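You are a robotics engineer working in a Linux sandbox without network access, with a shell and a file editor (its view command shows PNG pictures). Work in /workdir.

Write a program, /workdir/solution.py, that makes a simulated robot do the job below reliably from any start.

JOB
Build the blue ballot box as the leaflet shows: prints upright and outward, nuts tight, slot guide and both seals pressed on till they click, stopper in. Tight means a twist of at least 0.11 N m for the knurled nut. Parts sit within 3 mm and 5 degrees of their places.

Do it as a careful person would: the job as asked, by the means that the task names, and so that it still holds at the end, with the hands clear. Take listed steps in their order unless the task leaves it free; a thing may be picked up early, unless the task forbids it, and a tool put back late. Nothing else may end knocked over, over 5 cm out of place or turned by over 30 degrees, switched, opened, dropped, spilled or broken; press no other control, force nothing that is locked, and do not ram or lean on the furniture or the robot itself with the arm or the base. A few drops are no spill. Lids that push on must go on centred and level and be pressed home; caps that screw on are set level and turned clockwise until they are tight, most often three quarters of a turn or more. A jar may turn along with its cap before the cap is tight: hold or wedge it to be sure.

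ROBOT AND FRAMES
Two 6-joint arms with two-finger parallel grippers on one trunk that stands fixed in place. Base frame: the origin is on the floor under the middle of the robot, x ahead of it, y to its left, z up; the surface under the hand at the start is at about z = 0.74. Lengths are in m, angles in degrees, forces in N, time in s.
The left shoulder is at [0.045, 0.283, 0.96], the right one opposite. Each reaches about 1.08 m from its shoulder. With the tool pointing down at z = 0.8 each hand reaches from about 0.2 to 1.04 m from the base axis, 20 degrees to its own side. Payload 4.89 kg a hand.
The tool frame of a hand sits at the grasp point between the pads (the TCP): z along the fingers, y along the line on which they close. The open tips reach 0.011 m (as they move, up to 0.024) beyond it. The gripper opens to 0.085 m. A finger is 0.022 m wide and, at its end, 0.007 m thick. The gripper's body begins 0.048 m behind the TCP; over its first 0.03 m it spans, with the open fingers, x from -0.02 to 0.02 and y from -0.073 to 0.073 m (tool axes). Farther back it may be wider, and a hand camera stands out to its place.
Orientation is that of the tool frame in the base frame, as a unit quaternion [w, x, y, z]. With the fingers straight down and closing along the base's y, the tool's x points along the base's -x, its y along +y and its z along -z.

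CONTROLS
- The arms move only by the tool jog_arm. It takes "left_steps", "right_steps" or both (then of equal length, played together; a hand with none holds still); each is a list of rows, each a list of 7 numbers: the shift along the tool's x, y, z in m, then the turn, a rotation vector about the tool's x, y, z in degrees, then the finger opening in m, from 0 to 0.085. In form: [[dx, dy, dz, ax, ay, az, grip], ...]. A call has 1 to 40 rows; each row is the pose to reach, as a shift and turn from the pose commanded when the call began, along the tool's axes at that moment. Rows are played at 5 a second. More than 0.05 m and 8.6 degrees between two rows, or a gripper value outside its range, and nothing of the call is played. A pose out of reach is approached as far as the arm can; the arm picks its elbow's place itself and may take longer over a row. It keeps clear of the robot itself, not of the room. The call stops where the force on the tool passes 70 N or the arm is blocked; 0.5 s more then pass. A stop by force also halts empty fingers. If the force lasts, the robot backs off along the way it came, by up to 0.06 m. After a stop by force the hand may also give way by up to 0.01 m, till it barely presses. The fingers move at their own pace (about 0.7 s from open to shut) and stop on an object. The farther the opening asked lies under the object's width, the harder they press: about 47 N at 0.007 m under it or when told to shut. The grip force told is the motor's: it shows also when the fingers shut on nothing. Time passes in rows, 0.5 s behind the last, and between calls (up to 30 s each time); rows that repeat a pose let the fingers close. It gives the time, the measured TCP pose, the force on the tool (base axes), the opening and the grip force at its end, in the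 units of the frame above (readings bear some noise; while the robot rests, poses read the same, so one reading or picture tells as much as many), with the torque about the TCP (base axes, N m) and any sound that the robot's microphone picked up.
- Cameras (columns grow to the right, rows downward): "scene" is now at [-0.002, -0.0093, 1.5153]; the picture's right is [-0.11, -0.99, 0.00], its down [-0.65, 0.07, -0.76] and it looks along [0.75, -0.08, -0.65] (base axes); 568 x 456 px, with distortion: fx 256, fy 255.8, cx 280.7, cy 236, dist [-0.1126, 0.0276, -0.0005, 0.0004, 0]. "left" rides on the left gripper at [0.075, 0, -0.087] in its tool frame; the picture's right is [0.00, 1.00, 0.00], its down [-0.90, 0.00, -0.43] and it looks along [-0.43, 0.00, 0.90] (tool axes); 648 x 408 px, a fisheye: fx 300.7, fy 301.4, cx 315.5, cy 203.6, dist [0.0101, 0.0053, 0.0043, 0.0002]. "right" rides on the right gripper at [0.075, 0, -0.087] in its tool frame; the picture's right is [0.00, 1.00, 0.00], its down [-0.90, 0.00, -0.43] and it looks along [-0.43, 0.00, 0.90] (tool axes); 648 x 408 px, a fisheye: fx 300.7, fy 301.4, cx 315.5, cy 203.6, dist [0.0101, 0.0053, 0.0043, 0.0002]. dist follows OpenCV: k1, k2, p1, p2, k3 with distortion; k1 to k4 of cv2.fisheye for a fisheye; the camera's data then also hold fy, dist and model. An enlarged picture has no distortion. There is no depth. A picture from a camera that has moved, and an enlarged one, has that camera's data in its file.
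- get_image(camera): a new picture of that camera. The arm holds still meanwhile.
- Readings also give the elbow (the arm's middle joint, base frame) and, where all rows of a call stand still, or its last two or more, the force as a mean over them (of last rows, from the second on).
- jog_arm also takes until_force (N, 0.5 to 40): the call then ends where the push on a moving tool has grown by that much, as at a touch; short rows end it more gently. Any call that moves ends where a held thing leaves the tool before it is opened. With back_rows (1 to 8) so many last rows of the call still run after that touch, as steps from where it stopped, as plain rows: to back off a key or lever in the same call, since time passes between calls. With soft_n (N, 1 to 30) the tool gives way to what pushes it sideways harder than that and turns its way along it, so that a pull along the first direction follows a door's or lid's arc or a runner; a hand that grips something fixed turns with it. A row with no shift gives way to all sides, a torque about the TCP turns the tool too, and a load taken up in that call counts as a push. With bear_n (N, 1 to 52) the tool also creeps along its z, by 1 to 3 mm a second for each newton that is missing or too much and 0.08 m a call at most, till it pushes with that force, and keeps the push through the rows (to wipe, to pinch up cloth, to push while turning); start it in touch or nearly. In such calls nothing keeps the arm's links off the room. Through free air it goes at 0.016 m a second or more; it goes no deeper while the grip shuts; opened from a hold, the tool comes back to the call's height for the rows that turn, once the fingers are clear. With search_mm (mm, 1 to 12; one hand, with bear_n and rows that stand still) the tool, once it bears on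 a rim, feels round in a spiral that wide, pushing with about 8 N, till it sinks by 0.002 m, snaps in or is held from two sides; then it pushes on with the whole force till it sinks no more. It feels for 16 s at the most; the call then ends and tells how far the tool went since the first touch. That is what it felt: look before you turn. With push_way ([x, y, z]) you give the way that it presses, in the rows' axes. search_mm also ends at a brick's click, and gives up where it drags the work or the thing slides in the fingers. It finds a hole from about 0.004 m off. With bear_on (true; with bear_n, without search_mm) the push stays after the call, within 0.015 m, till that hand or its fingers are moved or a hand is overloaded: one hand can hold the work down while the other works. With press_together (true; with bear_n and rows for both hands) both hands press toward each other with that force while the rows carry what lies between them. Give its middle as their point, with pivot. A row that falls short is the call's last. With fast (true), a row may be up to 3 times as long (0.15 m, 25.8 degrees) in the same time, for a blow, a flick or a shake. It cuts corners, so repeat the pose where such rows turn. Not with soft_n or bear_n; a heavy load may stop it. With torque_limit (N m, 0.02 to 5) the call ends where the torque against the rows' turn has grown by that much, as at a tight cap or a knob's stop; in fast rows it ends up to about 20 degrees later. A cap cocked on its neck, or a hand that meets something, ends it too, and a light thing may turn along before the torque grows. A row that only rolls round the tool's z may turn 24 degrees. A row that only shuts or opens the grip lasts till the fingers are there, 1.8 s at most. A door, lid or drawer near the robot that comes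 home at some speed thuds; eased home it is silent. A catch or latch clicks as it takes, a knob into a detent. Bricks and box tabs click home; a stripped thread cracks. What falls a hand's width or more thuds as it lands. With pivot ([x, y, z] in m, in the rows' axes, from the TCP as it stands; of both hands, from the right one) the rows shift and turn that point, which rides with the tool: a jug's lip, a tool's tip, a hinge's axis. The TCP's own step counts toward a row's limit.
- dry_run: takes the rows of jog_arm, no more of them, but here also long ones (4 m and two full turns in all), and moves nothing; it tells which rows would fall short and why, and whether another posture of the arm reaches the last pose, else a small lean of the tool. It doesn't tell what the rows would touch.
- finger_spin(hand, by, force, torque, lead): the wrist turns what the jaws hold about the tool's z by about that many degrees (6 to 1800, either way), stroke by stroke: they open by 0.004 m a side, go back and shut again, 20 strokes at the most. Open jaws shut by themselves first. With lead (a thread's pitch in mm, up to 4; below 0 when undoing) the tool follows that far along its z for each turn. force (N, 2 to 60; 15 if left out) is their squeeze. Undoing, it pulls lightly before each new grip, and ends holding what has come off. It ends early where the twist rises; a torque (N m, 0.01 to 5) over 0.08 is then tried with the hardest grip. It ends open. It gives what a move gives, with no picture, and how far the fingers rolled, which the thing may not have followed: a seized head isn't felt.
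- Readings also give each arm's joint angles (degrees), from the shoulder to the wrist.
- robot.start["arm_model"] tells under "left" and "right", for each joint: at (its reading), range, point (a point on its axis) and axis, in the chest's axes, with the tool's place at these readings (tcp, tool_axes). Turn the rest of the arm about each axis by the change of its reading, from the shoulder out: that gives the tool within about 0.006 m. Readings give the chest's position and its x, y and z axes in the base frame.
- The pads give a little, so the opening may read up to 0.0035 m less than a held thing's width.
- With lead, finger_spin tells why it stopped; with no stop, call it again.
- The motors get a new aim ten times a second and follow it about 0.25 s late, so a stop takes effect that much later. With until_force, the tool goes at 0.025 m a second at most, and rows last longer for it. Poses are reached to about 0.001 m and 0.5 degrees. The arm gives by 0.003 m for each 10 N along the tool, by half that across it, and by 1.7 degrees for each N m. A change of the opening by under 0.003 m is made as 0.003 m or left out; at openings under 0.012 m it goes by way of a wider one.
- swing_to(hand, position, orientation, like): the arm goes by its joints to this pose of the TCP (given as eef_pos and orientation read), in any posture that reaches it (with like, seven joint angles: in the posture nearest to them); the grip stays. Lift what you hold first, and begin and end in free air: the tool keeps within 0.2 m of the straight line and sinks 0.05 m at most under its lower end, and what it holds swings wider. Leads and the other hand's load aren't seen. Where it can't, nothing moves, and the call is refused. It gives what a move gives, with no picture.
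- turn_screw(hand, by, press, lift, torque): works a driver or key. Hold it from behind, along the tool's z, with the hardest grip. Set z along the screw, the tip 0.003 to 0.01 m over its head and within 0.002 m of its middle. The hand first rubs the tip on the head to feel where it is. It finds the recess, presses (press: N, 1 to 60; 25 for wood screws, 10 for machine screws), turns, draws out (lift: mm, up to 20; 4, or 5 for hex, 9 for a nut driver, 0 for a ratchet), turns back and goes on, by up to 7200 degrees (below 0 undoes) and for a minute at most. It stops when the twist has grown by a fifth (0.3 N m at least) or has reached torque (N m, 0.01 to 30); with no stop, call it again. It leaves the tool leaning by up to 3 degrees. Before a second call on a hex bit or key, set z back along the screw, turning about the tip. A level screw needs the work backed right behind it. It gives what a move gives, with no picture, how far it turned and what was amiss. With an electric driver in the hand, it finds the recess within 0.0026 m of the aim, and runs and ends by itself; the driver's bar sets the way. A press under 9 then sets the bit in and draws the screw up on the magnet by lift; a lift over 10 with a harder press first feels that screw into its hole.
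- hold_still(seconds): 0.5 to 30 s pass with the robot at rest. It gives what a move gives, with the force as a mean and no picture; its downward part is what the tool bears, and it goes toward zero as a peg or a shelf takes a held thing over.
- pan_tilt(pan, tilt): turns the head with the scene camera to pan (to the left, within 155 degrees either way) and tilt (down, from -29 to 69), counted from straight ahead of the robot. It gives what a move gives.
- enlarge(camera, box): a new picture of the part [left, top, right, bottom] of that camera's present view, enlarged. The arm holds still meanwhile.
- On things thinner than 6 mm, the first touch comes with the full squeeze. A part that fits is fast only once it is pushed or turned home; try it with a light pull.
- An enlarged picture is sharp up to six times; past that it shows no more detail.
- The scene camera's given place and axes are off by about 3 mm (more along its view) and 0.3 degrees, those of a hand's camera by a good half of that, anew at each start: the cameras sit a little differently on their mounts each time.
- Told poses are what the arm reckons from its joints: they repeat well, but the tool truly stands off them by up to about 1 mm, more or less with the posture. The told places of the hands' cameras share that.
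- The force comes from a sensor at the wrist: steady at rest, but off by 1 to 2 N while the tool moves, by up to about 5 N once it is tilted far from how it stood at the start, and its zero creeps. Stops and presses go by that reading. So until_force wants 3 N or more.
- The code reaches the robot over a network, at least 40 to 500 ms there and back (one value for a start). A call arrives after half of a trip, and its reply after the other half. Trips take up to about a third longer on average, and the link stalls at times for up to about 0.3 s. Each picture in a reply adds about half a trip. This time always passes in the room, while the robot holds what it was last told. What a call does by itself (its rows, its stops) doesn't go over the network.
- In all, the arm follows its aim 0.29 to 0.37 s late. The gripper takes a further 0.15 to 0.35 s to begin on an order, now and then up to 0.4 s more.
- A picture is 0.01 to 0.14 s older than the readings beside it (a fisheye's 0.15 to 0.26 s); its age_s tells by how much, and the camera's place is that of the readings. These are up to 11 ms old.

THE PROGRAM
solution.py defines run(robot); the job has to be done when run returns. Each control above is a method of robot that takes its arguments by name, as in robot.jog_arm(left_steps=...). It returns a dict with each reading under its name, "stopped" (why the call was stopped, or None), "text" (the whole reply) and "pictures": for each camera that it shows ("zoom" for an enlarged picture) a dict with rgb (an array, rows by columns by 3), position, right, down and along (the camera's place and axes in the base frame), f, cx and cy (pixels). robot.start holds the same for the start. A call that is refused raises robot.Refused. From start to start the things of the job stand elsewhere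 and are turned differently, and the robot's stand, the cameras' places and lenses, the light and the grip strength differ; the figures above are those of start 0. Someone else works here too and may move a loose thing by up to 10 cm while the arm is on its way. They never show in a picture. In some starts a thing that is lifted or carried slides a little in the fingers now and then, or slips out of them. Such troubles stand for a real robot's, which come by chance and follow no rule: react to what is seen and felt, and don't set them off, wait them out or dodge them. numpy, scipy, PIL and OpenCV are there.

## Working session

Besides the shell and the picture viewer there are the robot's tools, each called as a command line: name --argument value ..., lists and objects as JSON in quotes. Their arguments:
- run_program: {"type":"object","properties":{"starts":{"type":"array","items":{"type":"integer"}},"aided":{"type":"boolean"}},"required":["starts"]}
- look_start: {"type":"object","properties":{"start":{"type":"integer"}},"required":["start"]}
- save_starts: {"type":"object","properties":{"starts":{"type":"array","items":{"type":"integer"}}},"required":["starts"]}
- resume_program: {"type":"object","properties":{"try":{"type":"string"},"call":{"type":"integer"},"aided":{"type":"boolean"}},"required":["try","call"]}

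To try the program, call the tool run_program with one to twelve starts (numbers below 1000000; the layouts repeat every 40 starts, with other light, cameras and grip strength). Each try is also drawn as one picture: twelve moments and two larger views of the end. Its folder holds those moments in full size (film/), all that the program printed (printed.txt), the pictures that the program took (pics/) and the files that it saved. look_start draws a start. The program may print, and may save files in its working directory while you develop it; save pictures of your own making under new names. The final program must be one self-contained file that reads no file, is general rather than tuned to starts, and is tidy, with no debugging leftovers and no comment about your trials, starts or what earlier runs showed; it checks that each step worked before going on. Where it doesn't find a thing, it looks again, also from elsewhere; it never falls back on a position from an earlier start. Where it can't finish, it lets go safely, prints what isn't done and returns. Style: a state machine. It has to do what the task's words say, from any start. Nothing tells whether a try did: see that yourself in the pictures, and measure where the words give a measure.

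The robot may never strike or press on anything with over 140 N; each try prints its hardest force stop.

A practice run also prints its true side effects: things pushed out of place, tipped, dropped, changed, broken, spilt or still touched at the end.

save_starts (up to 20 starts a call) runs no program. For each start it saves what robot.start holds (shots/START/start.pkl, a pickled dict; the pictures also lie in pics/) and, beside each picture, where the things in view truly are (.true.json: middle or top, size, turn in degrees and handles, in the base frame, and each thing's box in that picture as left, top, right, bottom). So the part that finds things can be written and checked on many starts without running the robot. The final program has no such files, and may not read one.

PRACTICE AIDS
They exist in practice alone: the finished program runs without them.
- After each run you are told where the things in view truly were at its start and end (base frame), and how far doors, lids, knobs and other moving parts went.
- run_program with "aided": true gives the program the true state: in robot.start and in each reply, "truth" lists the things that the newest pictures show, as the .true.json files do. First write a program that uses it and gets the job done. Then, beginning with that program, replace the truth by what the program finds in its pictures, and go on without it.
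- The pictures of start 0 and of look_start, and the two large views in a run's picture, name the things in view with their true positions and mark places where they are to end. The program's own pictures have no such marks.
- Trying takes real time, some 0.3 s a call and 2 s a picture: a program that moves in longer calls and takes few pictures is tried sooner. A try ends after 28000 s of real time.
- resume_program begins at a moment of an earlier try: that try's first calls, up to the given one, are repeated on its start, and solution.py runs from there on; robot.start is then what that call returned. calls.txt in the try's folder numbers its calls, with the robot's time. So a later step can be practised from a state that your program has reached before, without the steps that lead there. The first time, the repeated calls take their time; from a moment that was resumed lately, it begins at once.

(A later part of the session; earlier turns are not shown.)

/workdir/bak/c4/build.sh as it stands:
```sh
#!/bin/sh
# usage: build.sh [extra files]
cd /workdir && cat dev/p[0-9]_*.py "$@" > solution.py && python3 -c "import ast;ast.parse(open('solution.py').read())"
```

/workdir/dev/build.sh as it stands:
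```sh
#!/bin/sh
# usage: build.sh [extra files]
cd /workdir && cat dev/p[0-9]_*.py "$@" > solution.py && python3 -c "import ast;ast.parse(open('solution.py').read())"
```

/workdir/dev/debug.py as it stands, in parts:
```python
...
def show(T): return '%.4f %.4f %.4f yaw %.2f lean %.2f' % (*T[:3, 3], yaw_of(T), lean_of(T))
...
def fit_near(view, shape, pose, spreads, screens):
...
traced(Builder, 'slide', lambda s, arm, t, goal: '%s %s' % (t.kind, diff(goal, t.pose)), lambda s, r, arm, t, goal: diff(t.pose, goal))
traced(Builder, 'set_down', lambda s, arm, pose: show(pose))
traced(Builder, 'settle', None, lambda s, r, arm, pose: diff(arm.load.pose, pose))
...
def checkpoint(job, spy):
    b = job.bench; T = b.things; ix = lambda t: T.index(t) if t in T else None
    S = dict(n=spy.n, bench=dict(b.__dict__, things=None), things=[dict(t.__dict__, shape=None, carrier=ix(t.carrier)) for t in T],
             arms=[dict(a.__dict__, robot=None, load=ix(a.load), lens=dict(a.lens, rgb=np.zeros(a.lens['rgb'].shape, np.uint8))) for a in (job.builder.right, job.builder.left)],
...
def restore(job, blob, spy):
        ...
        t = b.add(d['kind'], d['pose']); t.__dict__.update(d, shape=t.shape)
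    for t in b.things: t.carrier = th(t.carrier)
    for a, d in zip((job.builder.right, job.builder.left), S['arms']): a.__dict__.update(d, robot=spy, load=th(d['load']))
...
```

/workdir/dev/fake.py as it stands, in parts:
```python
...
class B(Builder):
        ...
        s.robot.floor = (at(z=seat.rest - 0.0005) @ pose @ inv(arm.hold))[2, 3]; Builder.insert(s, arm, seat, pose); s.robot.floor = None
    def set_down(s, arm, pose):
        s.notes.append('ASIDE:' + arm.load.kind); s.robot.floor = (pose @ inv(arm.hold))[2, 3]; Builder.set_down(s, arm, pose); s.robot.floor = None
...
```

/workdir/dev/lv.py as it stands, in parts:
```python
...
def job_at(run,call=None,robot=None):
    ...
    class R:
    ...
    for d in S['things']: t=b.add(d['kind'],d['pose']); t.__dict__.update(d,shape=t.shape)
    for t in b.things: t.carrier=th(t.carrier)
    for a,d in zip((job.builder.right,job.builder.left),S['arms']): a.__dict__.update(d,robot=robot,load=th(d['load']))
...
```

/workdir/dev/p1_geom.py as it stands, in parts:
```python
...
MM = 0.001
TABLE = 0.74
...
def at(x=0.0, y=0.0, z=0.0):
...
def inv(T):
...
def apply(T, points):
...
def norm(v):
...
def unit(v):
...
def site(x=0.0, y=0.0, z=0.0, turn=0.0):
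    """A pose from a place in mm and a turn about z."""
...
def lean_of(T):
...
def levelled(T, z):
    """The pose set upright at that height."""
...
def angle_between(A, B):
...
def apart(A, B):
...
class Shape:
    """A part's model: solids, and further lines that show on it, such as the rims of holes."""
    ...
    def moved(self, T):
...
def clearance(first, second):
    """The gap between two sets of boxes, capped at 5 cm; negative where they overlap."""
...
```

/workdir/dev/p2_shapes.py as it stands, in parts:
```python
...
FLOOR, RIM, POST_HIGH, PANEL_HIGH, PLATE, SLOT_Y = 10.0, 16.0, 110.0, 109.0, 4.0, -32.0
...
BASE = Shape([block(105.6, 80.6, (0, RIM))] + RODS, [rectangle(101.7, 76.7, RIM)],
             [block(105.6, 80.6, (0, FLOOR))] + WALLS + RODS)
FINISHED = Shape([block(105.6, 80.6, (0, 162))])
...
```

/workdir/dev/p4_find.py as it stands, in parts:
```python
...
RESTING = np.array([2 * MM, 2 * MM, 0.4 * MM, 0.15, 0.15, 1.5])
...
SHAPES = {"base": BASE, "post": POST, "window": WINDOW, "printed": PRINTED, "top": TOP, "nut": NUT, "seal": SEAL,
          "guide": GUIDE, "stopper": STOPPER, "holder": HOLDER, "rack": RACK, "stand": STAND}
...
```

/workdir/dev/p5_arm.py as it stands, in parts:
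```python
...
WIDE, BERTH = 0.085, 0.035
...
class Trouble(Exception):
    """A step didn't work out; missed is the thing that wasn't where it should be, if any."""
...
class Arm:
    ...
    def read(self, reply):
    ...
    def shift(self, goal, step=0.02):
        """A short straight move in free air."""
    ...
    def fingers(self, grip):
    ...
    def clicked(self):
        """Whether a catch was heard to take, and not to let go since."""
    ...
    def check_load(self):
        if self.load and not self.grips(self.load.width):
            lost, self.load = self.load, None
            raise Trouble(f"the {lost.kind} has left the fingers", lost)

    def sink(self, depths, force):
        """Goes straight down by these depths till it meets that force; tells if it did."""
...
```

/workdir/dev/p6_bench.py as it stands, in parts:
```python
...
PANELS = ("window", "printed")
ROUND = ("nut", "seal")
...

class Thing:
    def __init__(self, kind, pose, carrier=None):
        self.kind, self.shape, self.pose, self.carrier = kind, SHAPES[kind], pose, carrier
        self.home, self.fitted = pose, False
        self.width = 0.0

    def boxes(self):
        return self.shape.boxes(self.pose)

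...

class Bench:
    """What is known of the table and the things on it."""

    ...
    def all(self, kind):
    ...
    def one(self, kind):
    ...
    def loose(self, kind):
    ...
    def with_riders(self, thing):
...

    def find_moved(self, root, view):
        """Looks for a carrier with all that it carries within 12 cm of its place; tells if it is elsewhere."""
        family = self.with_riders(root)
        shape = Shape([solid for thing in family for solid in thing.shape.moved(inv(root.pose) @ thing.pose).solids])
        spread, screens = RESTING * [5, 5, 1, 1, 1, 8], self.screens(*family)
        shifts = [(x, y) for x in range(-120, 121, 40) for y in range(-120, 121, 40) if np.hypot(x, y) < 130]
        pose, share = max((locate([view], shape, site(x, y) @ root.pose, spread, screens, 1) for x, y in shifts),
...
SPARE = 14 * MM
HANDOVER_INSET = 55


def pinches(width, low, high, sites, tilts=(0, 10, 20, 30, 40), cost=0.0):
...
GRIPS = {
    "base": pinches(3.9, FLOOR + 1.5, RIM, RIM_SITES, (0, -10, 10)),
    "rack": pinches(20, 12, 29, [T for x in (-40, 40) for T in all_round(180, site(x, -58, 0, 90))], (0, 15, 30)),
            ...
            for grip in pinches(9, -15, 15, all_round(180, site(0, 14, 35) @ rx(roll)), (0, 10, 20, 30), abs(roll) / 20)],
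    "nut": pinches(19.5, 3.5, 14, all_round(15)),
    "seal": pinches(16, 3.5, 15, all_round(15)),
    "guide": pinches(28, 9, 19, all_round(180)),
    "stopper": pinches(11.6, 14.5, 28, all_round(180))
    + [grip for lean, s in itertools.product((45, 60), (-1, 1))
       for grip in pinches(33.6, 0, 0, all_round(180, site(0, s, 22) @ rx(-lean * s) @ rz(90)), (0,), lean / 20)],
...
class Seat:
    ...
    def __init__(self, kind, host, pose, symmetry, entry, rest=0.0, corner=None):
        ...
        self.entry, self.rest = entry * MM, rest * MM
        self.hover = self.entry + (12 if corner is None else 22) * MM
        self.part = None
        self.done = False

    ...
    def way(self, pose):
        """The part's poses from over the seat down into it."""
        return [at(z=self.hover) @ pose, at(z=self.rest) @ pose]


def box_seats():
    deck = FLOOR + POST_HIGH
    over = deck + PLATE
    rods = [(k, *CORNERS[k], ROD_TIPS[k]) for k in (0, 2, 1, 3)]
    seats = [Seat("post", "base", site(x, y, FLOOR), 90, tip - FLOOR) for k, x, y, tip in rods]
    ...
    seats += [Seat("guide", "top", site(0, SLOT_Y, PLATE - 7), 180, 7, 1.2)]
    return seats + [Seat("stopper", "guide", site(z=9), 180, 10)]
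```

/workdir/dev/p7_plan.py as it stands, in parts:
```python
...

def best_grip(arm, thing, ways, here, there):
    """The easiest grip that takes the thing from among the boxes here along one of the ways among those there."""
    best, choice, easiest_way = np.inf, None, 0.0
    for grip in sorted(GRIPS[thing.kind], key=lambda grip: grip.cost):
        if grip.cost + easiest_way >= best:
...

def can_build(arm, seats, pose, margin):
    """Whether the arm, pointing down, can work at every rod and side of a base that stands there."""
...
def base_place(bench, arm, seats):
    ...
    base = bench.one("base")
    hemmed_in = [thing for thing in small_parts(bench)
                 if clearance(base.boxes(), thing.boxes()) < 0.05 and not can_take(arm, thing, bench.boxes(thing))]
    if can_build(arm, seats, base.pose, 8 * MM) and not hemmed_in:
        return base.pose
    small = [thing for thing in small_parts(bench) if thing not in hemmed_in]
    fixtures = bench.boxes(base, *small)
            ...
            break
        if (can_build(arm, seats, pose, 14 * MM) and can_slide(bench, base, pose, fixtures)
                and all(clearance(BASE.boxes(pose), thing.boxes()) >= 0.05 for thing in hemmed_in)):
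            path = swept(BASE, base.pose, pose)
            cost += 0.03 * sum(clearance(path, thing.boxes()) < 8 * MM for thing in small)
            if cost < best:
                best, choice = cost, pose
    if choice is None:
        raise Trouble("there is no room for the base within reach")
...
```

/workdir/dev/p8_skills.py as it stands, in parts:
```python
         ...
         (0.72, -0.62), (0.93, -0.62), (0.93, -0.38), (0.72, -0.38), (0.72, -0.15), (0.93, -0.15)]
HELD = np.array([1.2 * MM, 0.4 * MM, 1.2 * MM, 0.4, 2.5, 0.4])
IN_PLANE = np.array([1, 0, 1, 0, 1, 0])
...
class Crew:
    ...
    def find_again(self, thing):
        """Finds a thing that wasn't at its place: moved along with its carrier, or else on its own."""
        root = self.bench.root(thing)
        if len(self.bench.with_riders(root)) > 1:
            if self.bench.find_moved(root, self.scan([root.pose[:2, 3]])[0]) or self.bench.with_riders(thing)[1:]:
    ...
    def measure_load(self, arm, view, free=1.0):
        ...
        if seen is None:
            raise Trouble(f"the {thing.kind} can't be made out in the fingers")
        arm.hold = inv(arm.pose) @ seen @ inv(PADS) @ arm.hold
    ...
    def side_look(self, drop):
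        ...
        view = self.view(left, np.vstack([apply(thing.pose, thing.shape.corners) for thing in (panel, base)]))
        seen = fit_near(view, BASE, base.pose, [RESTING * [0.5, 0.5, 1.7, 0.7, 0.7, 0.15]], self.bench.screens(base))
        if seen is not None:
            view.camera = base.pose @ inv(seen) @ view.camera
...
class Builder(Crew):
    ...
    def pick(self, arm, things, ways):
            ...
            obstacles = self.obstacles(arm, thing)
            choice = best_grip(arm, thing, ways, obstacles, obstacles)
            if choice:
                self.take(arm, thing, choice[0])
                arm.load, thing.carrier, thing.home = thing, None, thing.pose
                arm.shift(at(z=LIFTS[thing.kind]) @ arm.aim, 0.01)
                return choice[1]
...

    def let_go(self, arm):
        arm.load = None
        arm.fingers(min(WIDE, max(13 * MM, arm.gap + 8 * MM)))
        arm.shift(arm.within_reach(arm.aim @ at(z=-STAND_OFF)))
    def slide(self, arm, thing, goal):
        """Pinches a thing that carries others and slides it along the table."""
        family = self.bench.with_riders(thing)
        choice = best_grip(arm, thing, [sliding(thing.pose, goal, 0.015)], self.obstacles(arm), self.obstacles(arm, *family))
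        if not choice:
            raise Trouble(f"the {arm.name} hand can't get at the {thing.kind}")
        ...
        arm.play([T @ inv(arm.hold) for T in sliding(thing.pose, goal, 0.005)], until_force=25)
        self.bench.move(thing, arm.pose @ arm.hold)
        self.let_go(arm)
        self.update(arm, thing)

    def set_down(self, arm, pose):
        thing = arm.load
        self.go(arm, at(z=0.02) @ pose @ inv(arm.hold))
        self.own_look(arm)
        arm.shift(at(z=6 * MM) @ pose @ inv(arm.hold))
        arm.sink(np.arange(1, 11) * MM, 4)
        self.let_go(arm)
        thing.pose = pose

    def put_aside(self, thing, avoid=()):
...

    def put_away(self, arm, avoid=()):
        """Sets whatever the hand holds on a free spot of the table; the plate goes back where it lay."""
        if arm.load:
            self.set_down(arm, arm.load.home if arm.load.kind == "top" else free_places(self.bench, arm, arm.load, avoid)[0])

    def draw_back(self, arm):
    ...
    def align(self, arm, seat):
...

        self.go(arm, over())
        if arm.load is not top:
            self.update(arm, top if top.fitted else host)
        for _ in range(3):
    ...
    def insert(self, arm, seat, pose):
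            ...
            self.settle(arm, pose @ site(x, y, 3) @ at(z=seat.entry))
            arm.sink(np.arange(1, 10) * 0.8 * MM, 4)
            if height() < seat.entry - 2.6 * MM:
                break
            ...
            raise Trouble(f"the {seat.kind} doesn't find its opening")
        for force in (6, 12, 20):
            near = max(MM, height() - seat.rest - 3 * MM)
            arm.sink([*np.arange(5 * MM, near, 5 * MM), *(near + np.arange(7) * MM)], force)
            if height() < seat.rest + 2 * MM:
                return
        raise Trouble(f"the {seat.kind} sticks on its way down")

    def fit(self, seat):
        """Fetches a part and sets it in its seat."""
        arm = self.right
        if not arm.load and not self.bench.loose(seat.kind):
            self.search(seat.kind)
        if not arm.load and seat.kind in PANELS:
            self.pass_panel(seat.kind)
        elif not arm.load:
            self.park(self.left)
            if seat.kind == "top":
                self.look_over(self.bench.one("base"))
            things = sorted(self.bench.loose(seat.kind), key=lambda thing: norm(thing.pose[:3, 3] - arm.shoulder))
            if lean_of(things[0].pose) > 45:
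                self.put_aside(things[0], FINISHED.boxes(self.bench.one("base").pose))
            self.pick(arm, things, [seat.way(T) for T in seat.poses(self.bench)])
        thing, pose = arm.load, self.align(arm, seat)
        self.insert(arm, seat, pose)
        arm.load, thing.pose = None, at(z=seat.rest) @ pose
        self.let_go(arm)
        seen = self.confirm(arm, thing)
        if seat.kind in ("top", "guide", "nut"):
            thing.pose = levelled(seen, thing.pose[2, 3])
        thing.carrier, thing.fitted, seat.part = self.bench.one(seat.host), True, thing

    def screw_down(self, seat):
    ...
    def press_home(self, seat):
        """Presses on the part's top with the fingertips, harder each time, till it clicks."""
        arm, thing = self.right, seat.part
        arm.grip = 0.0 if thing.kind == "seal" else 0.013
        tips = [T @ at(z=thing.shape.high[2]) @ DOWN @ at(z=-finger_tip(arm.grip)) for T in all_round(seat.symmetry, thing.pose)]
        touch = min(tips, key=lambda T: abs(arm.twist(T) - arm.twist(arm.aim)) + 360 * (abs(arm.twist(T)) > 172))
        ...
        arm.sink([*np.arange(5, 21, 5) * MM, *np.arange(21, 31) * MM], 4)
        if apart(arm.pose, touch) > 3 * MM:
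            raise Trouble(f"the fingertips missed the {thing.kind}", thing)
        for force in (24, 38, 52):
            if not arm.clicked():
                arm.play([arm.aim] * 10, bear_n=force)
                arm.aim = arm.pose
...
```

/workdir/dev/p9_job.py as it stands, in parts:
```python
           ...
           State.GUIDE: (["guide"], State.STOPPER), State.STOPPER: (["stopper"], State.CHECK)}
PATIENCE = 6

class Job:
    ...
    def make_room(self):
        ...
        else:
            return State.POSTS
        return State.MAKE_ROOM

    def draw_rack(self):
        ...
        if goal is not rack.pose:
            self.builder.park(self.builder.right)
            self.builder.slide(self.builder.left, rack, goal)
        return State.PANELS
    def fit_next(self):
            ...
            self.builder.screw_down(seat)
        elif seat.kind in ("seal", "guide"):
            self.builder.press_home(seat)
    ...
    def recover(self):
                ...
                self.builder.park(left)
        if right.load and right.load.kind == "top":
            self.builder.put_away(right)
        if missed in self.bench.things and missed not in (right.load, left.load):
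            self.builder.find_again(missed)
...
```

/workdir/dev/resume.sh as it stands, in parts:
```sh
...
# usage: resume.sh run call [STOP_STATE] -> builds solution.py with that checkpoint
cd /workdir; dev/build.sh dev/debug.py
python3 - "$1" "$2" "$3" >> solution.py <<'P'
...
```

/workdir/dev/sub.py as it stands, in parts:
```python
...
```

```bash
cd /workdir; export OMP_NUM_THREADS=1; cat > /tmp/e.py <<'E'
exec(open('/workdir/dev/sub.py').read())
# things, seats, grips
sub('p6_bench.py','''class Thing:
    def __init__(self, kind, pose, carrier=None):
        self.kind, self.shape, self.pose, self.carrier = kind, SHAPES[kind], pose, carrier
        self.home, self.fitted = pose, False
        self.width = 0.0
''','''class Thing:
    """A part or a stand; while it is carried, haunts lists the poses and carriers that it could fall back to."""

    def __init__(self, kind, pose, carrier=None):
        self.kind, self.shape, self.pose, self.carrier = kind, SHAPES[kind], pose, carrier
        self.haunts, self.fitted = [], False
        self.width = 0.0
''')
sub('p6_bench.py','''    def find_moved(self, root, view):
        """Looks for a carrier with all that it carries within 12 cm of its place; tells if it is elsewhere."""
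        family = self.with_riders(root)
        shape = Shape([solid for thing in family for solid in thing.shape.moved(inv(root.pose) @ thing.pose).solids])
        spread, screens = RESTING * [5, 5, 1, 1, 1, 8], self.screens(*family)
''','''    def find_moved(self, root, view):
        """Looks for a carrier with all that it carries within 12 cm of its place; tells if it is elsewhere."""
        family = self.with_riders(root)
        shape, spread, screens = joined(family), RESTING * [5, 5, 1, 1, 1, 8], self.screens(*family)
''')
sub('p6_bench.py','''class Bench:
''','''def joined(things):
    """These things as one shape, in the frame of the first."""
    parts = [thing.shape.moved(inv(things[0].pose) @ thing.pose) for thing in things]
    return Shape([solid for part in parts for solid in part.solids], [line for part in parts for line in part.lines])


class Bench:
''')
sub('p6_bench.py','''pinches(3.9, FLOOR + 1.5, RIM, RIM_SITES, (0, -10, 10))''','''pinches(3.9, FLOOR + 0.6, RIM, RIM_SITES, (0, -5, 5, -10, 10))''')
sub('p6_bench.py','''    "nut": pinches(19.5, 3.5, 14, all_round(15)),
    "seal": pinches(16, 3.5, 15, all_round(15)),
    "guide": pinches(28, 9, 19, all_round(180)),
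    "stopper": pinches(11.6, 14.5, 28, all_round(180))
''','''    "nut": pinches(19.5, 3.5, 14, all_round(15), EITHER_WAY),
    "seal": pinches(16, 3.5, 15, all_round(15), EITHER_WAY),
    "guide": pinches(28, 9, 19, all_round(180), EITHER_WAY),
    "stopper": pinches(11.6, 14.5, 28, all_round(180), EITHER_WAY)
''')
sub('p6_bench.py','''HANDOVER_INSET = 55
''','''HANDOVER_INSET = 55
EITHER_WAY = (0, 10, -10, 20, -20, 30, -30, 40)
''')
sub('p6_bench.py','''        self.hover = self.entry + (12 if corner is None else 22) * MM
''','''        self.hover = self.entry + (12 if corner is None else 22) * MM
        self.push = 10 if kind == "stopper" else 4
''')
sub('p6_bench.py','''Seat("stopper", "guide", site(z=9), 180, 10)''','''Seat("stopper", "guide", site(z=9), 180, 10, 2)''')
sub('p6_bench.py','''        return [at(z=self.hover) @ pose, at(z=self.rest) @ pose]
''','''        return [at(z=self.hover) @ pose, at(z=self.rest) @ pose]

    def holds(self, bench, thing):
        """Whether the thing is taken to rest in this seat."""
        return any(apart(thing.pose, self.way(T)[1]) < 3 * MM and (self.kind in ROUND or angle_between(thing.pose, T) < 4)
                   for T in self.poses(bench))
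''')
sub('p5_arm.py','''            lost, self.load = self.load, None
''','''            lost, self.load = self.load, None
            lost.haunts = [haunt for haunt in lost.haunts if norm((haunt[0] - lost.pose)[:2, 3]) < 0.1]
''')
# planning
sub('p7_plan.py','''def best_grip(arm, thing, ways, here, there):
    """The easiest grip that takes the thing from among the boxes here along one of the ways among those there."""
    best, choice, easiest_way = np.inf, None, 0.0
    for grip in sorted(GRIPS[thing.kind], key=lambda grip: grip.cost):''','''def best_grip(arm, thing, grips, ways, here, there):
    """The easiest grip that takes the thing from among the boxes here along one of the ways among those there."""
    best, choice, easiest_way = np.inf, None, 0.0
    for grip in sorted(grips, key=lambda grip: grip.cost):''')
sub('p7_plan.py','''    hemmed_in = [thing for thing in small_parts(bench)
                 if clearance(base.boxes(), thing.boxes()) < 0.05 and not can_take(arm, thing, bench.boxes(thing))]
    if can_build(arm, seats, base.pose, 8 * MM) and not hemmed_in:
        return base.pose
''','''    hemmed_in = [thing for thing in small_parts(bench) if not can_take(arm, thing, bench.boxes(thing))]

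    def leaves_room(pose):
        return all(clearance(BASE.boxes(pose), thing.boxes()) >= 0.05 for thing in hemmed_in)

    if can_build(arm, seats, base.pose, 8 * MM) and leaves_room(base.pose):
        return base.pose
''')
sub('p7_plan.py','''        if (can_build(arm, seats, pose, 14 * MM) and can_slide(bench, base, pose, fixtures)
                and all(clearance(BASE.boxes(pose), thing.boxes()) >= 0.05 for thing in hemmed_in)):
''','''        if can_build(arm, seats, pose, 14 * MM) and can_slide(bench, base, pose, fixtures) and leaves_room(pose):
''')
# skills
sub('p8_skills.py','HELD = np.array([1.2 * MM, 0.4 * MM, 1.2 * MM, 0.4, 2.5, 0.4])','HELD = np.array([1.2 * MM, 0.4 * MM, 1.2 * MM, 0.4, 1.3, 0.4])')
sub('p8_skills.py','''        """Finds a thing that wasn't at its place: moved along with its carrier, or else on its own."""
        root = self.bench.root(thing)
''','''        """Finds a thing that wasn't at its place: fallen back, moved along with its carrier, or elsewhere."""
        if thing.haunts:
            thing.pose, thing.carrier = thing.haunts.pop()
            return
        root = self.bench.root(thing)
''')
sub('p8_skills.py','''can't be made out in the fingers")''','''can't be made out in the fingers", thing)''')
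sub('p8_skills.py','''        seen = fit_near(view, BASE, base.pose, [RESTING * [0.5, 0.5, 1.7, 0.7, 0.7, 0.15]], self.bench.screens(base))
''','''        frame = [base] + self.bench.all("post")
        seen = fit_near(view, joined(frame), base.pose, [RESTING * [0.5, 0.5, 1.7, 0.7, 0.7, 0.15]], self.bench.screens(*frame))
''')
sub('p8_skills.py','''            choice = best_grip(arm, thing, ways, obstacles, obstacles)
            if choice:
                self.take(arm, thing, choice[0])
                arm.load, thing.carrier, thing.home = thing, None, thing.pose
''','''            choice = best_grip(arm, thing, GRIPS[thing.kind], ways, obstacles, obstacles)
            if choice:
                self.take(arm, thing, choice[0])
                arm.load, thing.carrier, thing.haunts = thing, None, [(thing.pose, thing.carrier)]
''')
sub('p8_skills.py','''        """Pinches a thing that carries others and slides it along the table."""
        family = self.bench.with_riders(thing)
        choice = best_grip(arm, thing, [sliding(thing.pose, goal, 0.015)], self.obstacles(arm), self.obstacles(arm, *family))
''','''        """Pinches a thing that carries others, by its leading side if it can, and slides it along the table."""
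        family, heading = self.bench.with_riders(thing), unit(apply(inv(thing.pose), goal[:3, 3])[:2])
        grips = [grip._replace(cost=grip.cost + 1 - unit(grip.pose[:2, 3]) @ heading) for grip in GRIPS[thing.kind]]
        choice = best_grip(arm, thing, grips, [sliding(thing.pose, goal, 0.015)], self.obstacles(arm), self.obstacles(arm, *family))
''')
sub('p8_skills.py','''        self.bench.move(thing, arm.pose @ arm.hold)
        self.let_go(arm)
        self.update(arm, thing)

    def set_down(self, arm, pose):
        thing = arm.load
        self.go(arm, at(z=0.02) @ pose @ inv(arm.hold))
        self.own_look(arm)
        arm.shift(at(z=6 * MM) @ pose @ inv(arm.hold))
        arm.sink(np.arange(1, 11) * MM, 4)
        self.let_go(arm)
        thing.pose = pose
''','''        self.bench.move(thing, levelled(arm.pose @ arm.hold, TABLE))
        self.let_go(arm)
        self.update(arm, thing)
        if apart(thing.pose, goal) > 0.012:
            raise Trouble(f"the {thing.kind} didn't slide all the way")

    def set_down(self, arm, pose, blind=False):
        """Lowers the load to that pose; blind, it is lowered by feel alone and the fingers open wider."""
        thing = arm.load
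        self.go(arm, at(z=0.025) @ pose @ inv(arm.hold))
        if not blind:
            self.own_look(arm)
            arm.shift(at(z=6 * MM) @ pose @ inv(arm.hold))
        arm.sink(np.arange(1, 33 if blind else 11) * MM, 4)
        self.let_go(arm, 0.025 if blind else 8 * MM)
        thing.pose, thing.haunts = pose, []
''')
sub('p8_skills.py','''    def let_go(self, arm):
        arm.load = None
        arm.fingers(min(WIDE, max(13 * MM, arm.gap + 8 * MM)))''','''    def let_go(self, arm, spare=8 * MM):
        arm.load = None
        arm.fingers(min(WIDE, max(13 * MM, arm.gap + spare)))''')
sub('p8_skills.py','''    def put_away(self, arm, avoid=()):
        """Sets whatever the hand holds on a free spot of the table; the plate goes back where it lay."""
        if arm.load:
            self.set_down(arm, arm.load.home if arm.load.kind == "top" else free_places(self.bench, arm, arm.load, avoid)[0])
''','''    def put_away(self, arm, avoid=(), blind=False):
        """Sets whatever the hand holds on a free spot of the table; the plate goes back where it lay."""
        if thing := arm.load:
            pose = thing.haunts[0][0] if thing.kind == "top" else free_places(self.bench, arm, thing, avoid)[0]
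            self.set_down(arm, pose, blind)
''')
sub('p8_skills.py','''        self.go(arm, over())
        if arm.load is not top:
''','''        arm.load.haunts[1:] = [(seat.way(host.pose @ local)[1], None)]
        self.go(arm, over())
        if arm.load is not top:
''')
sub('p8_skills.py','''            arm.sink(np.arange(1, 10) * 0.8 * MM, 4)
''','''            arm.sink(np.arange(1, 11) * 0.8 * MM, seat.push)
''')
sub('p8_skills.py','''        for force in (6, 12, 20):
            near = max(MM, height() - seat.rest - 3 * MM)
            arm.sink([*np.arange(5 * MM, near, 5 * MM), *(near + np.arange(7) * MM)], force)
            if height() < seat.rest + 2 * MM:
''','''        for more in (2, 8, 16):
            near = max(MM, height() - seat.rest - 3 * MM)
            arm.sink([*np.arange(5 * MM, near, 5 * MM), *(near + np.arange(7) * MM)], seat.push + more)
            if height() < seat.rest + min(4 * MM, 0.4 * (seat.entry - seat.rest)):
''')
sub('p8_skills.py','''    def fit(self, seat):
        """Fetches a part and sets it in its seat."""
        arm = self.right
        if not arm.load and not self.bench.loose(seat.kind):
            self.search(seat.kind)
        if not arm.load and seat.kind in PANELS:
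            self.pass_panel(seat.kind)
        elif not arm.load:
            self.park(self.left)
            if seat.kind == "top":
                self.look_over(self.bench.one("base"))
            things = sorted(self.bench.loose(seat.kind), key=lambda thing: norm(thing.pose[:3, 3] - arm.shoulder))
            if lean_of(things[0].pose) > 45:
                self.put_aside(things[0], FINISHED.boxes(self.bench.one("base").pose))
            self.pick(arm, things, [seat.way(T) for T in seat.poses(self.bench)])
        thing, pose = arm.load, self.align(arm, seat)
        self.insert(arm, seat, pose)
        arm.load, thing.pose = None, at(z=seat.rest) @ pose
        self.let_go(arm)
        seen = self.confirm(arm, thing)
        if seat.kind in ("top", "guide", "nut"):
            thing.pose = levelled(seen, thing.pose[2, 3])
        thing.carrier, thing.fitted, seat.part = self.bench.one(seat.host), True, thing
''','''    def fetch(self, seat):
        """Gets a part for that seat into the right hand."""
        arm = self.right
        if not self.bench.loose(seat.kind):
            self.search(seat.kind)
        if seat.kind in PANELS:
            return self.pass_panel(seat.kind)
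        self.park(self.left)
        if seat.kind == "top":
            self.look_over(self.bench.one("base"))
        things = sorted(self.bench.loose(seat.kind), key=lambda thing: norm(thing.pose[:3, 3] - arm.shoulder))
        if lean_of(things[0].pose) > 45:
            self.put_aside(things[0], FINISHED.boxes(self.bench.one("base").pose))
        self.pick(arm, things, [seat.way(T) for T in seat.poses(self.bench)])

    def fit(self, seat):
        """Sets a part in its seat, unless one has dropped into it, and sees that it sits there."""
        arm = self.right
        thing = next((each for each in self.bench.loose(seat.kind) if seat.holds(self.bench, each)), None)
        if arm.load or not thing:
            if not arm.load:
                self.fetch(seat)
            thing, pose = arm.load, self.align(arm, seat)
            self.insert(arm, seat, pose)
            arm.load, thing.pose, thing.haunts = None, at(z=seat.rest) @ pose, []
            self.let_go(arm)
        seen = self.confirm(arm, thing)
        if seat.kind in ("top", "guide", "nut"):
            thing.pose = levelled(seen, thing.pose[2, 3])
        thing.carrier, thing.fitted, thing.haunts, seat.part = self.bench.one(seat.host), True, [], thing
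''')
sub('p8_skills.py','''        """Presses on the part's top with the fingertips, harder each time, till it clicks."""
        arm, thing = self.right, seat.part
        arm.grip = 0.0 if thing.kind == "seal" else 0.013
''','''        """Presses on the part's top with the fingertips, harder each time, till it clicks; the stopper has no catch."""
        arm, thing = self.right, seat.part
        arm.grip = 0.013 if thing.kind == "guide" else 0.0
''')
sub('p8_skills.py','''        if apart(arm.pose, touch) > 3 * MM:''','''        if apart(arm.pose, touch) > 4 * MM:''')
sub('p8_skills.py','''        if not arm.clicked():
            raise Trouble(f"the {thing.kind} doesn't click")''','''        if not arm.clicked() and thing.kind != "stopper":
            raise Trouble(f"the {thing.kind} doesn't click")''')
sub('p9_job.py','''("seal", "guide"):''','''("seal", "guide", "stopper"):''')
sub('p9_job.py','''        else:
            return State.POSTS
        return State.MAKE_ROOM''','''        else:
            self.setbacks = 0
            return State.POSTS
        return State.MAKE_ROOM''')
sub('p9_job.py','PATIENCE = 6','PATIENCE = 8')
sub('p9_job.py','''        if right.load and right.load.kind == "top":
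            self.builder.put_away(right)
''','''        if right.load and right.load.kind not in PANELS and (right.load is missed or right.load.kind == "top"):
            self.builder.put_away(right, FINISHED.boxes(self.bench.one("base").pose), blind=right.load is missed)
''')
sub('debug.py',"""    S = dict(n=spy.n, bench=dict(b.__dict__, things=None), things=[dict(t.__dict__, shape=None, carrier=ix(t.carrier)) for t in T],""","""    S = dict(n=spy.n, bench=dict(b.__dict__, things=None), things=[dict(t.__dict__, shape=None, carrier=ix(t.carrier), haunts=[(p, ix(c)) for p, c in t.haunts]) for t in T],""")
sub('debug.py',"""    for t in b.things: t.carrier = th(t.carrier)""","""    for t in b.things: t.carrier, t.haunts = th(t.carrier), [(p, th(c)) for p, c in t.haunts]""")
sub('lv.py',"""    for t in b.things: t.carrier=th(t.carrier)""","""    for t in b.things: t.carrier,t.haunts=th(t.carrier),[(p,th(c)) for p,c in t.haunts]""")
sub('debug.py',"lambda s, arm, pose: show(pose))","lambda s, arm, pose, *a: show(pose))")
sub('fake.py',"def set_down(s, arm, pose):","def set_down(s, arm, pose, blind=False):")
E
python3 /tmp/e.py && dev/build.sh dev/debug.py && time sh dev/fakeall.sh
```

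```text
8 MAKE_ROOM: the right hand can't get at the base
1 Not done: 4 x post, 2 x window, 2 x printed, 1 x top, 4 x nut, 2 x seal, 1 x guide, 1 x stopper
1 0 t 56 calls 22 cpu 8 ASIDE:nut SLIDE:base(-120,-24,0) SLIDE:base(-120,-24,0) SLIDE:base(-120,-24,0) SLIDE:base(-120,-24,0) SLIDE:base(-120,-24,0) SLIDE:base(-120,-24,0) SLIDE:base(-120,-24,0)
8 MAKE_ROOM: the right hand can't get at the base
1 Not done: 4 x post, 2 x window, 2 x printed, 1 x top, 4 x nut, 2 x seal, 1 x guide, 1 x stopper
1 2 t 36 calls 13 cpu 3 SLIDE:base(-48,0,0) SLIDE:base(-48,0,0) SLIDE:base(-48,0,0) SLIDE:base(-48,0,0) SLIDE:base(-48,0,0) SLIDE:base(-48,0,0) SLIDE:base(-48,0,0) SLIDE:base(-48,0,0)
8 MAKE_ROOM: the right hand can't get at the base
1 Not done: 4 x post, 2 x window, 2 x printed, 1 x top, 4 x nut, 2 x seal, 1 x guide, 1 x stopper
1 4 t 78 calls 31 cpu 6 ASIDE:nut ASIDE:guide SLIDE:base(-72,-12,0) SLIDE:base(-72,-12,0) SLIDE:base(-72,-12,0) SLIDE:base(-72,-12,0) SLIDE:base(-72,-12,0) SLIDE:base(-72,-12,0) SLIDE:base(-72,-
8 MAKE_ROOM: the right hand can't get at the base
1 Not done: 4 x post, 2 x window, 2 x printed, 1 x top, 4 x nut, 2 x seal, 1 x guide, 1 x stopper
1 6 t 61 calls 23 cpu 3 guide30 ASIDE:guide SLIDE:base(-24,-24,0) SLIDE:base(-24,-24,0) SLIDE:base(-24,-24,0) SLIDE:base(-24,-24,0) SLIDE:base(-24,-24,0) SLIDE:base(-24,-24,0) SLIDE:base(-24,-24
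1 8 t 1105 calls 336 cpu 4
1 10 t 1163 calls 360 cpu 6 nut20 ASIDE:nut ASIDE:nut SLIDE:rack(0,0,5) rack15
1 12 t 1099 calls 337 cpu 4
8 MAKE_ROOM: the right hand can't get at the base
1 Not done: 4 x post, 2 x window, 2 x printed, 1 x top, 4 x nut, 2 x seal, 1 x guide, 1 x stopper
1 14 t 64 calls 24 cpu 8 nut20 ASIDE:nut SLIDE:base(-12,0,0) SLIDE:base(-12,0,0) SLIDE:base(-12,0,0) SLIDE:base(-12,0,0) SLIDE:base(-12,0,0) SLIDE:base(-12,0,0) SLIDE:base(-12,0,0) SLIDE:base(-1
8 MAKE_ROOM: the right hand can't get at the base
1 Not done: 4 x post, 2 x window, 2 x printed, 1 x top, 4 x nut, 2 x seal, 1 x guide, 1 x stopper
1 16 t 35 calls 13 cpu 9 SLIDE:base(-48,0,25) SLIDE:base(-48,0,25) SLIDE:base(-48,0,25) SLIDE:base(-48,0,25) SLIDE:base(-48,0,25) SLIDE:base(-48,0,25) SLIDE:base(-48,0,25) SLIDE:base(-48,0,25)
8 MAKE_ROOM: the right hand can't get at the base
1 Not done: 4 x post, 2 x window, 2 x printed, 1 x top, 4 x nut, 2 x seal, 1 x guide, 1 x stopper
1 18 t 75 calls 31 cpu 5 ASIDE:nut ASIDE:guide SLIDE:base(-60,-36,0) SLIDE:base(-60,-36,0) SLIDE:base(-60,-36,0) SLIDE:base(-60,-36,0) SLIDE:base(-60,-36,0) SLIDE:base(-60,-36,0) SLIDE:base(-60,
8 MAKE_ROOM: the right hand can't get at the base
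1 Not done: 4 x post, 2 x window, 2 x printed, 1 x top, 4 x nut, 2 x seal, 1 x guide, 1 x stopper
1 20 t 59 calls 23 cpu 7 ASIDE:nut SLIDE:base(-60,12,-5) SLIDE:base(-60,12,-5) SLIDE:base(-60,12,-5) SLIDE:base(-60,12,-5) SLIDE:base(-60,12,-5) SLIDE:base(-60,12,-5) SLIDE:base(-60,12,-5) SLIDE
8 MAKE_ROOM: the right hand can't get at the base
1 Not done: 4 x post, 2 x window, 2 x printed, 1 x top, 4 x nut, 2 x seal, 1 x guide, 1 x stopper
1 22 t 61 calls 24 cpu 5 ASIDE:nut SLIDE:base(-12,0,0) SLIDE:base(-12,0,0) SLIDE:base(-12,0,0) SLIDE:base(-12,0,0) SLIDE:base(-12,0,0) SLIDE:base(-12,0,0) SLIDE:base(-12,0,0) SLIDE:base(-12,0,0)
8 MAKE_ROOM: the right hand can't get at the base
1 Not done: 4 x post, 2 x window, 2 x printed, 1 x top, 4 x nut, 2 x seal, 1 x guide, 1 x stopper
1 24 t 77 calls 31 cpu 61 ASIDE:nut ASIDE:seal SLIDE:base(-60,-84,-45) SLIDE:base(-60,-84,-45) SLIDE:base(-60,-84,-45) SLIDE:base(-60,-84,-45) SLIDE:base(-60,-84,-45) SLIDE:base(-60,-84,-45) SLI
8 MAKE_ROOM: the right hand can't get at the base
1 Not done: 4 x post, 2 x window, 2 x printed, 1 x top, 4 x nut, 2 x seal, 1 x guide, 1 x stopper
1 26 t 77 calls 31 cpu 10 ASIDE:nut ASIDE:nut SLIDE:base(-132,-12,5) SLIDE:base(-132,-12,5) SLIDE:base(-132,-12,5) SLIDE:base(-132,-12,5) SLIDE:base(-132,-12,5) SLIDE:base(-132,-12,5) SLIDE:base
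8 MAKE_ROOM: the right hand can't get at the base
1 Not done: 4 x post, 2 x window, 2 x printed, 1 x top, 4 x nut, 2 x seal, 1 x guide, 1 x stopper
1 28 t 35 calls 13 cpu 7 SLIDE:base(-48,-60,-15) SLIDE:base(-48,-60,-15) SLIDE:base(-48,-60,-15) SLIDE:base(-48,-60,-15) SLIDE:base(-48,-60,-15) SLIDE:base(-48,-60,-15) SLIDE:base(-48,-60,-15) S
8 MAKE_ROOM: the right hand can't get at the base
1 Not done: 4 x post, 2 x window, 2 x printed, 1 x top, 4 x nut, 2 x seal, 1 x guide, 1 x stopper
1 30 t 56 calls 22 cpu 5 ASIDE:nut SLIDE:base(-72,-36,0) SLIDE:base(-72,-36,0) SLIDE:base(-72,-36,0) SLIDE:base(-72,-36,0) SLIDE:base(-72,-36,0) SLIDE:base(-72,-36,0) SLIDE:base(-72,-36,0) SLIDE
8 MAKE_ROOM: the right hand can't get at the base
1 Not done: 4 x post, 2 x window, 2 x printed, 1 x top, 4 x nut, 2 x seal, 1 x guide, 1 x stopper
1 32 t 35 calls 13 cpu 6 SLIDE:base(-48,-60,0) SLIDE:base(-48,-60,0) SLIDE:base(-48,-60,0) SLIDE:base(-48,-60,0) SLIDE:base(-48,-60,0) SLIDE:base(-48,-60,0) SLIDE:base(-48,-60,0) SLIDE:base(-48,
1 34 t 1098 calls 336 cpu 4 nut20
1 36 t 1170 calls 360 cpu 5 ASIDE:nut post20 post30 nut30 nut20 stopper30 ASIDE:stopper
8 MAKE_ROOM: the right hand can't get at the base
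1 Not done: 4 x post, 2 x window, 2 x printed, 1 x top, 4 x nut, 2 x seal, 1 x guide, 1 x stopper
1 38 t 35 calls 13 cpu 5 SLIDE:base(-36,-36,-15) SLIDE:base(-36,-36,-15) SLIDE:base(-36,-36,-15) SLIDE:base(-36,-36,-15) SLIDE:base(-36,-36,-15) SLIDE:base(-36,-36,-15) SLIDE:base(-36,-36,-15) S
8 MAKE_ROOM: the right hand can't get at the base
1 Not done: 4 x post, 2 x window, 2 x printed, 1 x top, 4 x nut, 2 x seal, 1 x guide, 1 x stopper
1 1 t 55 calls 22 cpu 8 ASIDE:seal SLIDE:base(-72,-36,0) SLIDE:base(-72,-36,0) SLIDE:base(-72,-36,0) SLIDE:base(-72,-36,0) SLIDE:base(-72,-36,0) SLIDE:base(-72,-36,0) SLIDE:base(-72,-36,0) SLIDE
8 MAKE_ROOM: the right hand can't get at the base
1 Not done: 4 x post, 2 x window, 2 x printed, 1 x top, 4 x nut, 2 x seal, 1 x guide, 1 x stopper
1 3 t 35 calls 13 cpu 3 SLIDE:base(-12,-12,5) SLIDE:base(-12,-12,5) SLIDE:base(-12,-12,5) SLIDE:base(-12,-12,5) SLIDE:base(-12,-12,5) SLIDE:base(-12,-12,5) SLIDE:base(-12,-12,5) SLIDE:base(-12,-
8 MAKE_ROOM: the right hand can't get at the base
1 Not done: 4 x post, 2 x window, 2 x printed, 1 x top, 4 x nut, 2 x seal, 1 x guide, 1 x stopper
1 5 t 36 calls 13 cpu 7 SLIDE:base(-24,0,-5) SLIDE:base(-24,0,-5) SLIDE:base(-24,0,-5) SLIDE:base(-24,0,-5) SLIDE:base(-24,0,-5) SLIDE:base(-24,0,-5) SLIDE:base(-24,0,-5) SLIDE:base(-24,0,-5)
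8 MAKE_ROOM: the right hand can't get at the base
1 Not done: 4 x post, 2 x window, 2 x printed, 1 x top, 4 x nut, 2 x seal, 1 x guide, 1 x stopper
1 7 t 58 calls 22 cpu 9 ASIDE:guide SLIDE:base(-72,-84,5) SLIDE:base(-72,-84,5) SLIDE:base(-72,-84,5) SLIDE:base(-72,-84,5) SLIDE:base(-72,-84,5) SLIDE:base(-72,-84,5) SLIDE:base(-72,-84,5) SLID
8 MAKE_ROOM: the right hand can't get at the base
1 Not done: 4 x post, 2 x window, 2 x printed, 1 x top, 4 x nut, 2 x seal, 1 x guide, 1 x stopper
1 9 t 56 calls 22 cpu 6 ASIDE:guide SLIDE:base(-24,-36,0) SLIDE:base(-24,-36,0) SLIDE:base(-24,-36,0) SLIDE:base(-24,-36,0) SLIDE:base(-24,-36,0) SLIDE:base(-24,-36,0) SLIDE:base(-24,-36,0) SLID
1 11 t 1121 calls 341 cpu 5 SLIDE:rack(0,0,20) rack15 nut20
8 MAKE_ROOM: the right hand can't get at the base
1 Not done: 4 x post, 2 x window, 2 x printed, 1 x top, 4 x nut, 2 x seal, 1 x guide, 1 x stopper
1 13 t 36 calls 13 cpu 4 SLIDE:base(-24,0,15) SLIDE:base(-24,0,15) SLIDE:base(-24,0,15) SLIDE:base(-24,0,15) SLIDE:base(-24,0,15) SLIDE:base(-24,0,15) SLIDE:base(-24,0,15) SLIDE:base(-24,0,15)
8 MAKE_ROOM: the right hand can't get at the base
1 Not done: 4 x post, 2 x window, 2 x printed, 1 x top, 4 x nut, 2 x seal, 1 x guide, 1 x stopper
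1 15 t 35 calls 13 cpu 4 SLIDE:base(-24,-12,0) SLIDE:base(-24,-12,0) SLIDE:base(-24,-12,0) SLIDE:base(-24,-12,0) SLIDE:base(-24,-12,0) SLIDE:base(-24,-12,0) SLIDE:base(-24,-12,0) SLIDE:base(-24,
1 17 t 1103 calls 338 cpu 4
8 MAKE_ROOM: the right hand can't get at the base
1 Not done: 4 x post, 2 x window, 2 x printed, 1 x top, 4 x nut, 2 x seal, 1 x guide, 1 x stopper
1 19 t 67 calls 26 cpu 5 nut20 ASIDE:nut SLIDE:base(-12,-24,0) SLIDE:base(-12,-24,0) SLIDE:base(-12,-24,0) SLIDE:base(-12,-24,0) SLIDE:base(-12,-24,0) SLIDE:base(-12,-24,0) SLIDE:base(-12,-24,0)
8 MAKE_ROOM: the right hand can't get at the base
1 Not done: 4 x post, 2 x window, 2 x printed, 1 x top, 4 x nut, 2 x seal, 1 x guide, 1 x stopper
1 21 t 37 calls 13 cpu 4 SLIDE:base(-36,0,0) SLIDE:base(-36,0,0) SLIDE:base(-36,0,0) SLIDE:base(-36,0,0) SLIDE:base(-36,0,0) SLIDE:base(-36,0,0) SLIDE:base(-36,0,0) SLIDE:base(-36,0,0)
1 23 t 1096 calls 336 cpu 4
1 25 t 1093 calls 335 cpu 4 nut20
8 MAKE_ROOM: the right hand can't get at the base
1 Not done: 4 x post, 2 x window, 2 x printed, 1 x top, 4 x nut, 2 x seal, 1 x guide, 1 x stopper
1 27 t 56 calls 22 cpu 6 ASIDE:nut SLIDE:base(-84,-12,5) SLIDE:base(-84,-12,5) SLIDE:base(-84,-12,5) SLIDE:base(-84,-12,5) SLIDE:base(-84,-12,5) SLIDE:base(-84,-12,5) SLIDE:base(-84,-12,5) SLIDE
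8 MAKE_ROOM: the right hand can't get at the base
1 Not done: 4 x post, 2 x window, 2 x printed, 1 x top, 4 x nut, 2 x seal, 1 x guide, 1 x stopper
1 29 t 81 calls 32 cpu 16 ASIDE:nut ASIDE:guide SLIDE:base(-120,-24,-15) SLIDE:base(-120,-24,-15) SLIDE:base(-120,-24,-15) SLIDE:base(-120,-24,-15) SLIDE:base(-120,-24,-15) SLIDE:base(-120,-24,-
8 MAKE_ROOM: the right hand can't get at the base
1 Not done: 4 x post, 2 x window, 2 x printed, 1 x top, 4 x nut, 2 x seal, 1 x guide, 1 x stopper
1 31 t 35 calls 13 cpu 8 SLIDE:base(-12,-12,-25) SLIDE:base(-12,-12,-25) SLIDE:base(-12,-12,-25) SLIDE:base(-12,-12,-25) SLIDE:base(-12,-12,-25) SLIDE:base(-12,-12,-25) SLIDE:base(-12,-12,-25) S
8 MAKE_ROOM: the right hand can't get at the base
1 Not done: 4 x post, 2 x window, 2 x printed, 1 x top, 4 x nut, 2 x seal, 1 x guide, 1 x stopper
1 33 t 55 calls 22 cpu 7 ASIDE:nut SLIDE:base(-60,-24,0) SLIDE:base(-60,-24,0) SLIDE:base(-60,-24,0) SLIDE:base(-60,-24,0) SLIDE:base(-60,-24,0) SLIDE:base(-60,-24,0) SLIDE:base(-60,-24,0) SLIDE
8 MAKE_ROOM: the right hand can't get at the base
1 Not done: 4 x post, 2 x window, 2 x printed, 1 x top, 4 x nut, 2 x seal, 1 x guide, 1 x stopper
1 35 t 77 calls 31 cpu 8 ASIDE:nut guide30 ASIDE:guide SLIDE:base(-72,-36,15) SLIDE:base(-72,-36,15) SLIDE:base(-72,-36,15) SLIDE:base(-72,-36,15) SLIDE:base(-72,-36,15) SLIDE:base(-72,-36,15) S
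8 MAKE_ROOM: the right hand can't get at the base
1 Not done: 4 x post, 2 x window, 2 x printed, 1 x top, 4 x nut, 2 x seal, 1 x guide, 1 x stopper
1 37 t 35 calls 13 cpu 4 SLIDE:base(-72,-36,0) SLIDE:base(-72,-36,0) SLIDE:base(-72,-36,0) SLIDE:base(-72,-36,0) SLIDE:base(-72,-36,0) SLIDE:base(-72,-36,0) SLIDE:base(-72,-36,0) SLIDE:base(-72,
8 MAKE_ROOM: the right hand can't get at the base
1 Not done: 4 x post, 2 x window, 2 x printed, 1 x top, 4 x nut, 2 x seal, 1 x guide, 1 x stopper
1 39 t 35 calls 13 cpu 4 SLIDE:base(-120,0,-5) SLIDE:base(-120,0,-5) SLIDE:base(-120,0,-5) SLIDE:base(-120,0,-5) SLIDE:base(-120,0,-5) SLIDE:base(-120,0,-5) SLIDE:base(-120,0,-5) SLIDE:base(-120
real	3m2.950s
user	5m12.865s
sys	0m0.267s
```

```bash
cd /workdir; export OMP_NUM_THREADS=1; sed -i 's/FLOOR + 0.6, RIM/FLOOR + 1.05, RIM/' dev/p6_bench.py; cat > dev/fakeall.sh <<'E'
export OMP_NUM_THREADS=1; cd /workdir
(python3 dev/fake.py $(seq 0 2 39) > /tmp/fa.txt 2>&1 &  python3 dev/fake.py $(seq 1 2 39) > /tmp/fb.txt 2>&1; wait)
echo built $(cat /tmp/fa.txt /tmp/fb.txt | grep -c "is built"); cat /tmp/fa.txt /tmp/fb.txt | grep -v "is built" | grep -v "^[0-9]* t " | sort | uniq -c | sort -rn | head -8 | cut -c1-150
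cat /tmp/fa.txt /tmp/fb.txt | grep -A1 "Not done" | grep "^[0-9]* t " | cut -c1-120 | head -5
cat /tmp/fa.txt /tmp/fb.txt | grep "^[0-9]* t " | tr ' ' '\n' | grep -E "^[a-z]+[0-9]+x?$" | sort | uniq -c | tr -s ' \n' ' '
E
dev/build.sh dev/debug.py && time sh dev/fakeall.sh
```

```text
built 39
      8 MAKE_ROOM: the right hand can't get at the base
      1 Not done: 4 x post, 2 x window, 2 x printed, 1 x top, 4 x nut, 2 x seal, 1 x guide, 1 x stopper
24 t 77 calls 31 cpu 54 ASIDE:nut ASIDE:seal SLIDE:base(-60,-84,-45) SLIDE:base(-60,-84,-45) SLIDE:base(-60,-84,-45) SLI
 1 guide20 2 guide30 20 nut20 11 nut30 8 post20 2 post30 1 printed50 8 rack15 6 seal20 3 seal30 1 stopper30 1 stopper45 4 top12 1 top20 1 top24 
real	2m44.856s
user	4m37.652s
sys	0m0.198s
```

```bash
cd /workdir; export OMP_NUM_THREADS=1; cat > /tmp/e.py <<'E'
exec(open('/workdir/dev/sub.py').read())
sub('p7_plan.py','''    hemmed_in = [thing for thing in small_parts(bench) if not can_take(arm, thing, bench.boxes(thing))]

    def leaves_room(pose):
        return all(clearance(BASE.boxes(pose), thing.boxes()) >= 0.05 for thing in hemmed_in)
''','''    hemmed_in = [thing for thing in small_parts(bench) if not can_take(arm, thing, bench.boxes(thing))]
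    lasting = bench.boxes(base, bench.one("top"), *bench.all("post"), *small_parts(bench))

    def leaves_room(pose):
        return all(can_take(arm, thing, np.vstack([lasting, FINISHED.boxes(pose)])) for thing in hemmed_in
                   if clearance(BASE.boxes(pose), thing.boxes()) < 0.05)
''')
sub('p7_plan.py','''            if cost < best:
                best, choice = cost, pose
''','''            if cost < best and sliding_grip(bench, arm, base, pose, small):
                best, choice = cost, pose
''')
sub('p7_plan.py','''def can_build(''','''def sliding_grip(bench, arm, thing, goal, cleared=()):
    """The grip by which to slide a thing to the goal, on its leading side if the hand can; None if there is none."""
    heading = unit(apply(inv(thing.pose), goal[:3, 3])[:2])
    grips = [grip._replace(cost=grip.cost + 1 - unit(grip.pose[:2, 3]) @ heading) for grip in GRIPS[thing.kind]]
    here, there = bench.boxes(*cleared), bench.boxes(*cleared, *bench.with_riders(thing))
    choice = best_grip(arm, thing, grips, [sliding(thing.pose, goal, 0.015)], here, there)
    return choice and choice[0]


def can_build(''')
sub('p8_skills.py','''        """Pinches a thing that carries others, by its leading side if it can, and slides it along the table."""
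        family, heading = self.bench.with_riders(thing), unit(apply(inv(thing.pose), goal[:3, 3])[:2])
        grips = [grip._replace(cost=grip.cost + 1 - unit(grip.pose[:2, 3]) @ heading) for grip in GRIPS[thing.kind]]
        choice = best_grip(arm, thing, grips, [sliding(thing.pose, goal, 0.015)], self.obstacles(arm), self.obstacles(arm, *family))
        if not choice:
            raise Trouble(f"the {arm.name} hand can't get at the {thing.kind}")
        self.take(arm, thing, choice[0])
''','''        """Pinches a thing that carries others and slides it along the table."""
        self.park(self.other(arm))
        grip = sliding_grip(self.bench, arm, thing, goal)
        if not grip:
            raise Trouble(f"the {arm.name} hand can't get at the {thing.kind}")
        self.take(arm, thing, grip)
''')
sub('p9_job.py','''            self.builder.park(self.builder.right)
            self.builder.slide(self.builder.left''','''            self.builder.slide(self.builder.left''')
E
python3 /tmp/e.py; dev/build.sh dev/debug.py && time sh dev/fakeall.sh; cat /tmp/fa.txt /tmp/fb.txt | grep "^[0-9]* t " | awk '{print $7}' | sort -n | tail -5
```

```text
built 39
      8 MAKE_ROOM: there is no room for the base within reach
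      1 Not done: 4 x post, 2 x window, 2 x printed, 1 x top, 4 x nut, 2 x seal, 1 x guide, 1 x stopper
24 t 36 calls 13 cpu 114
 1 guide20 2 guide30 20 nut20 12 nut30 8 post20 2 post30 1 printed50 8 rack15 6 seal20 3 seal30 1 stopper30 1 stopper45 4 top12 1 top20 1 top24 8
10
11
12
114
real	3m54.759s
user	6m5.310s
sys	0m0.142s
```

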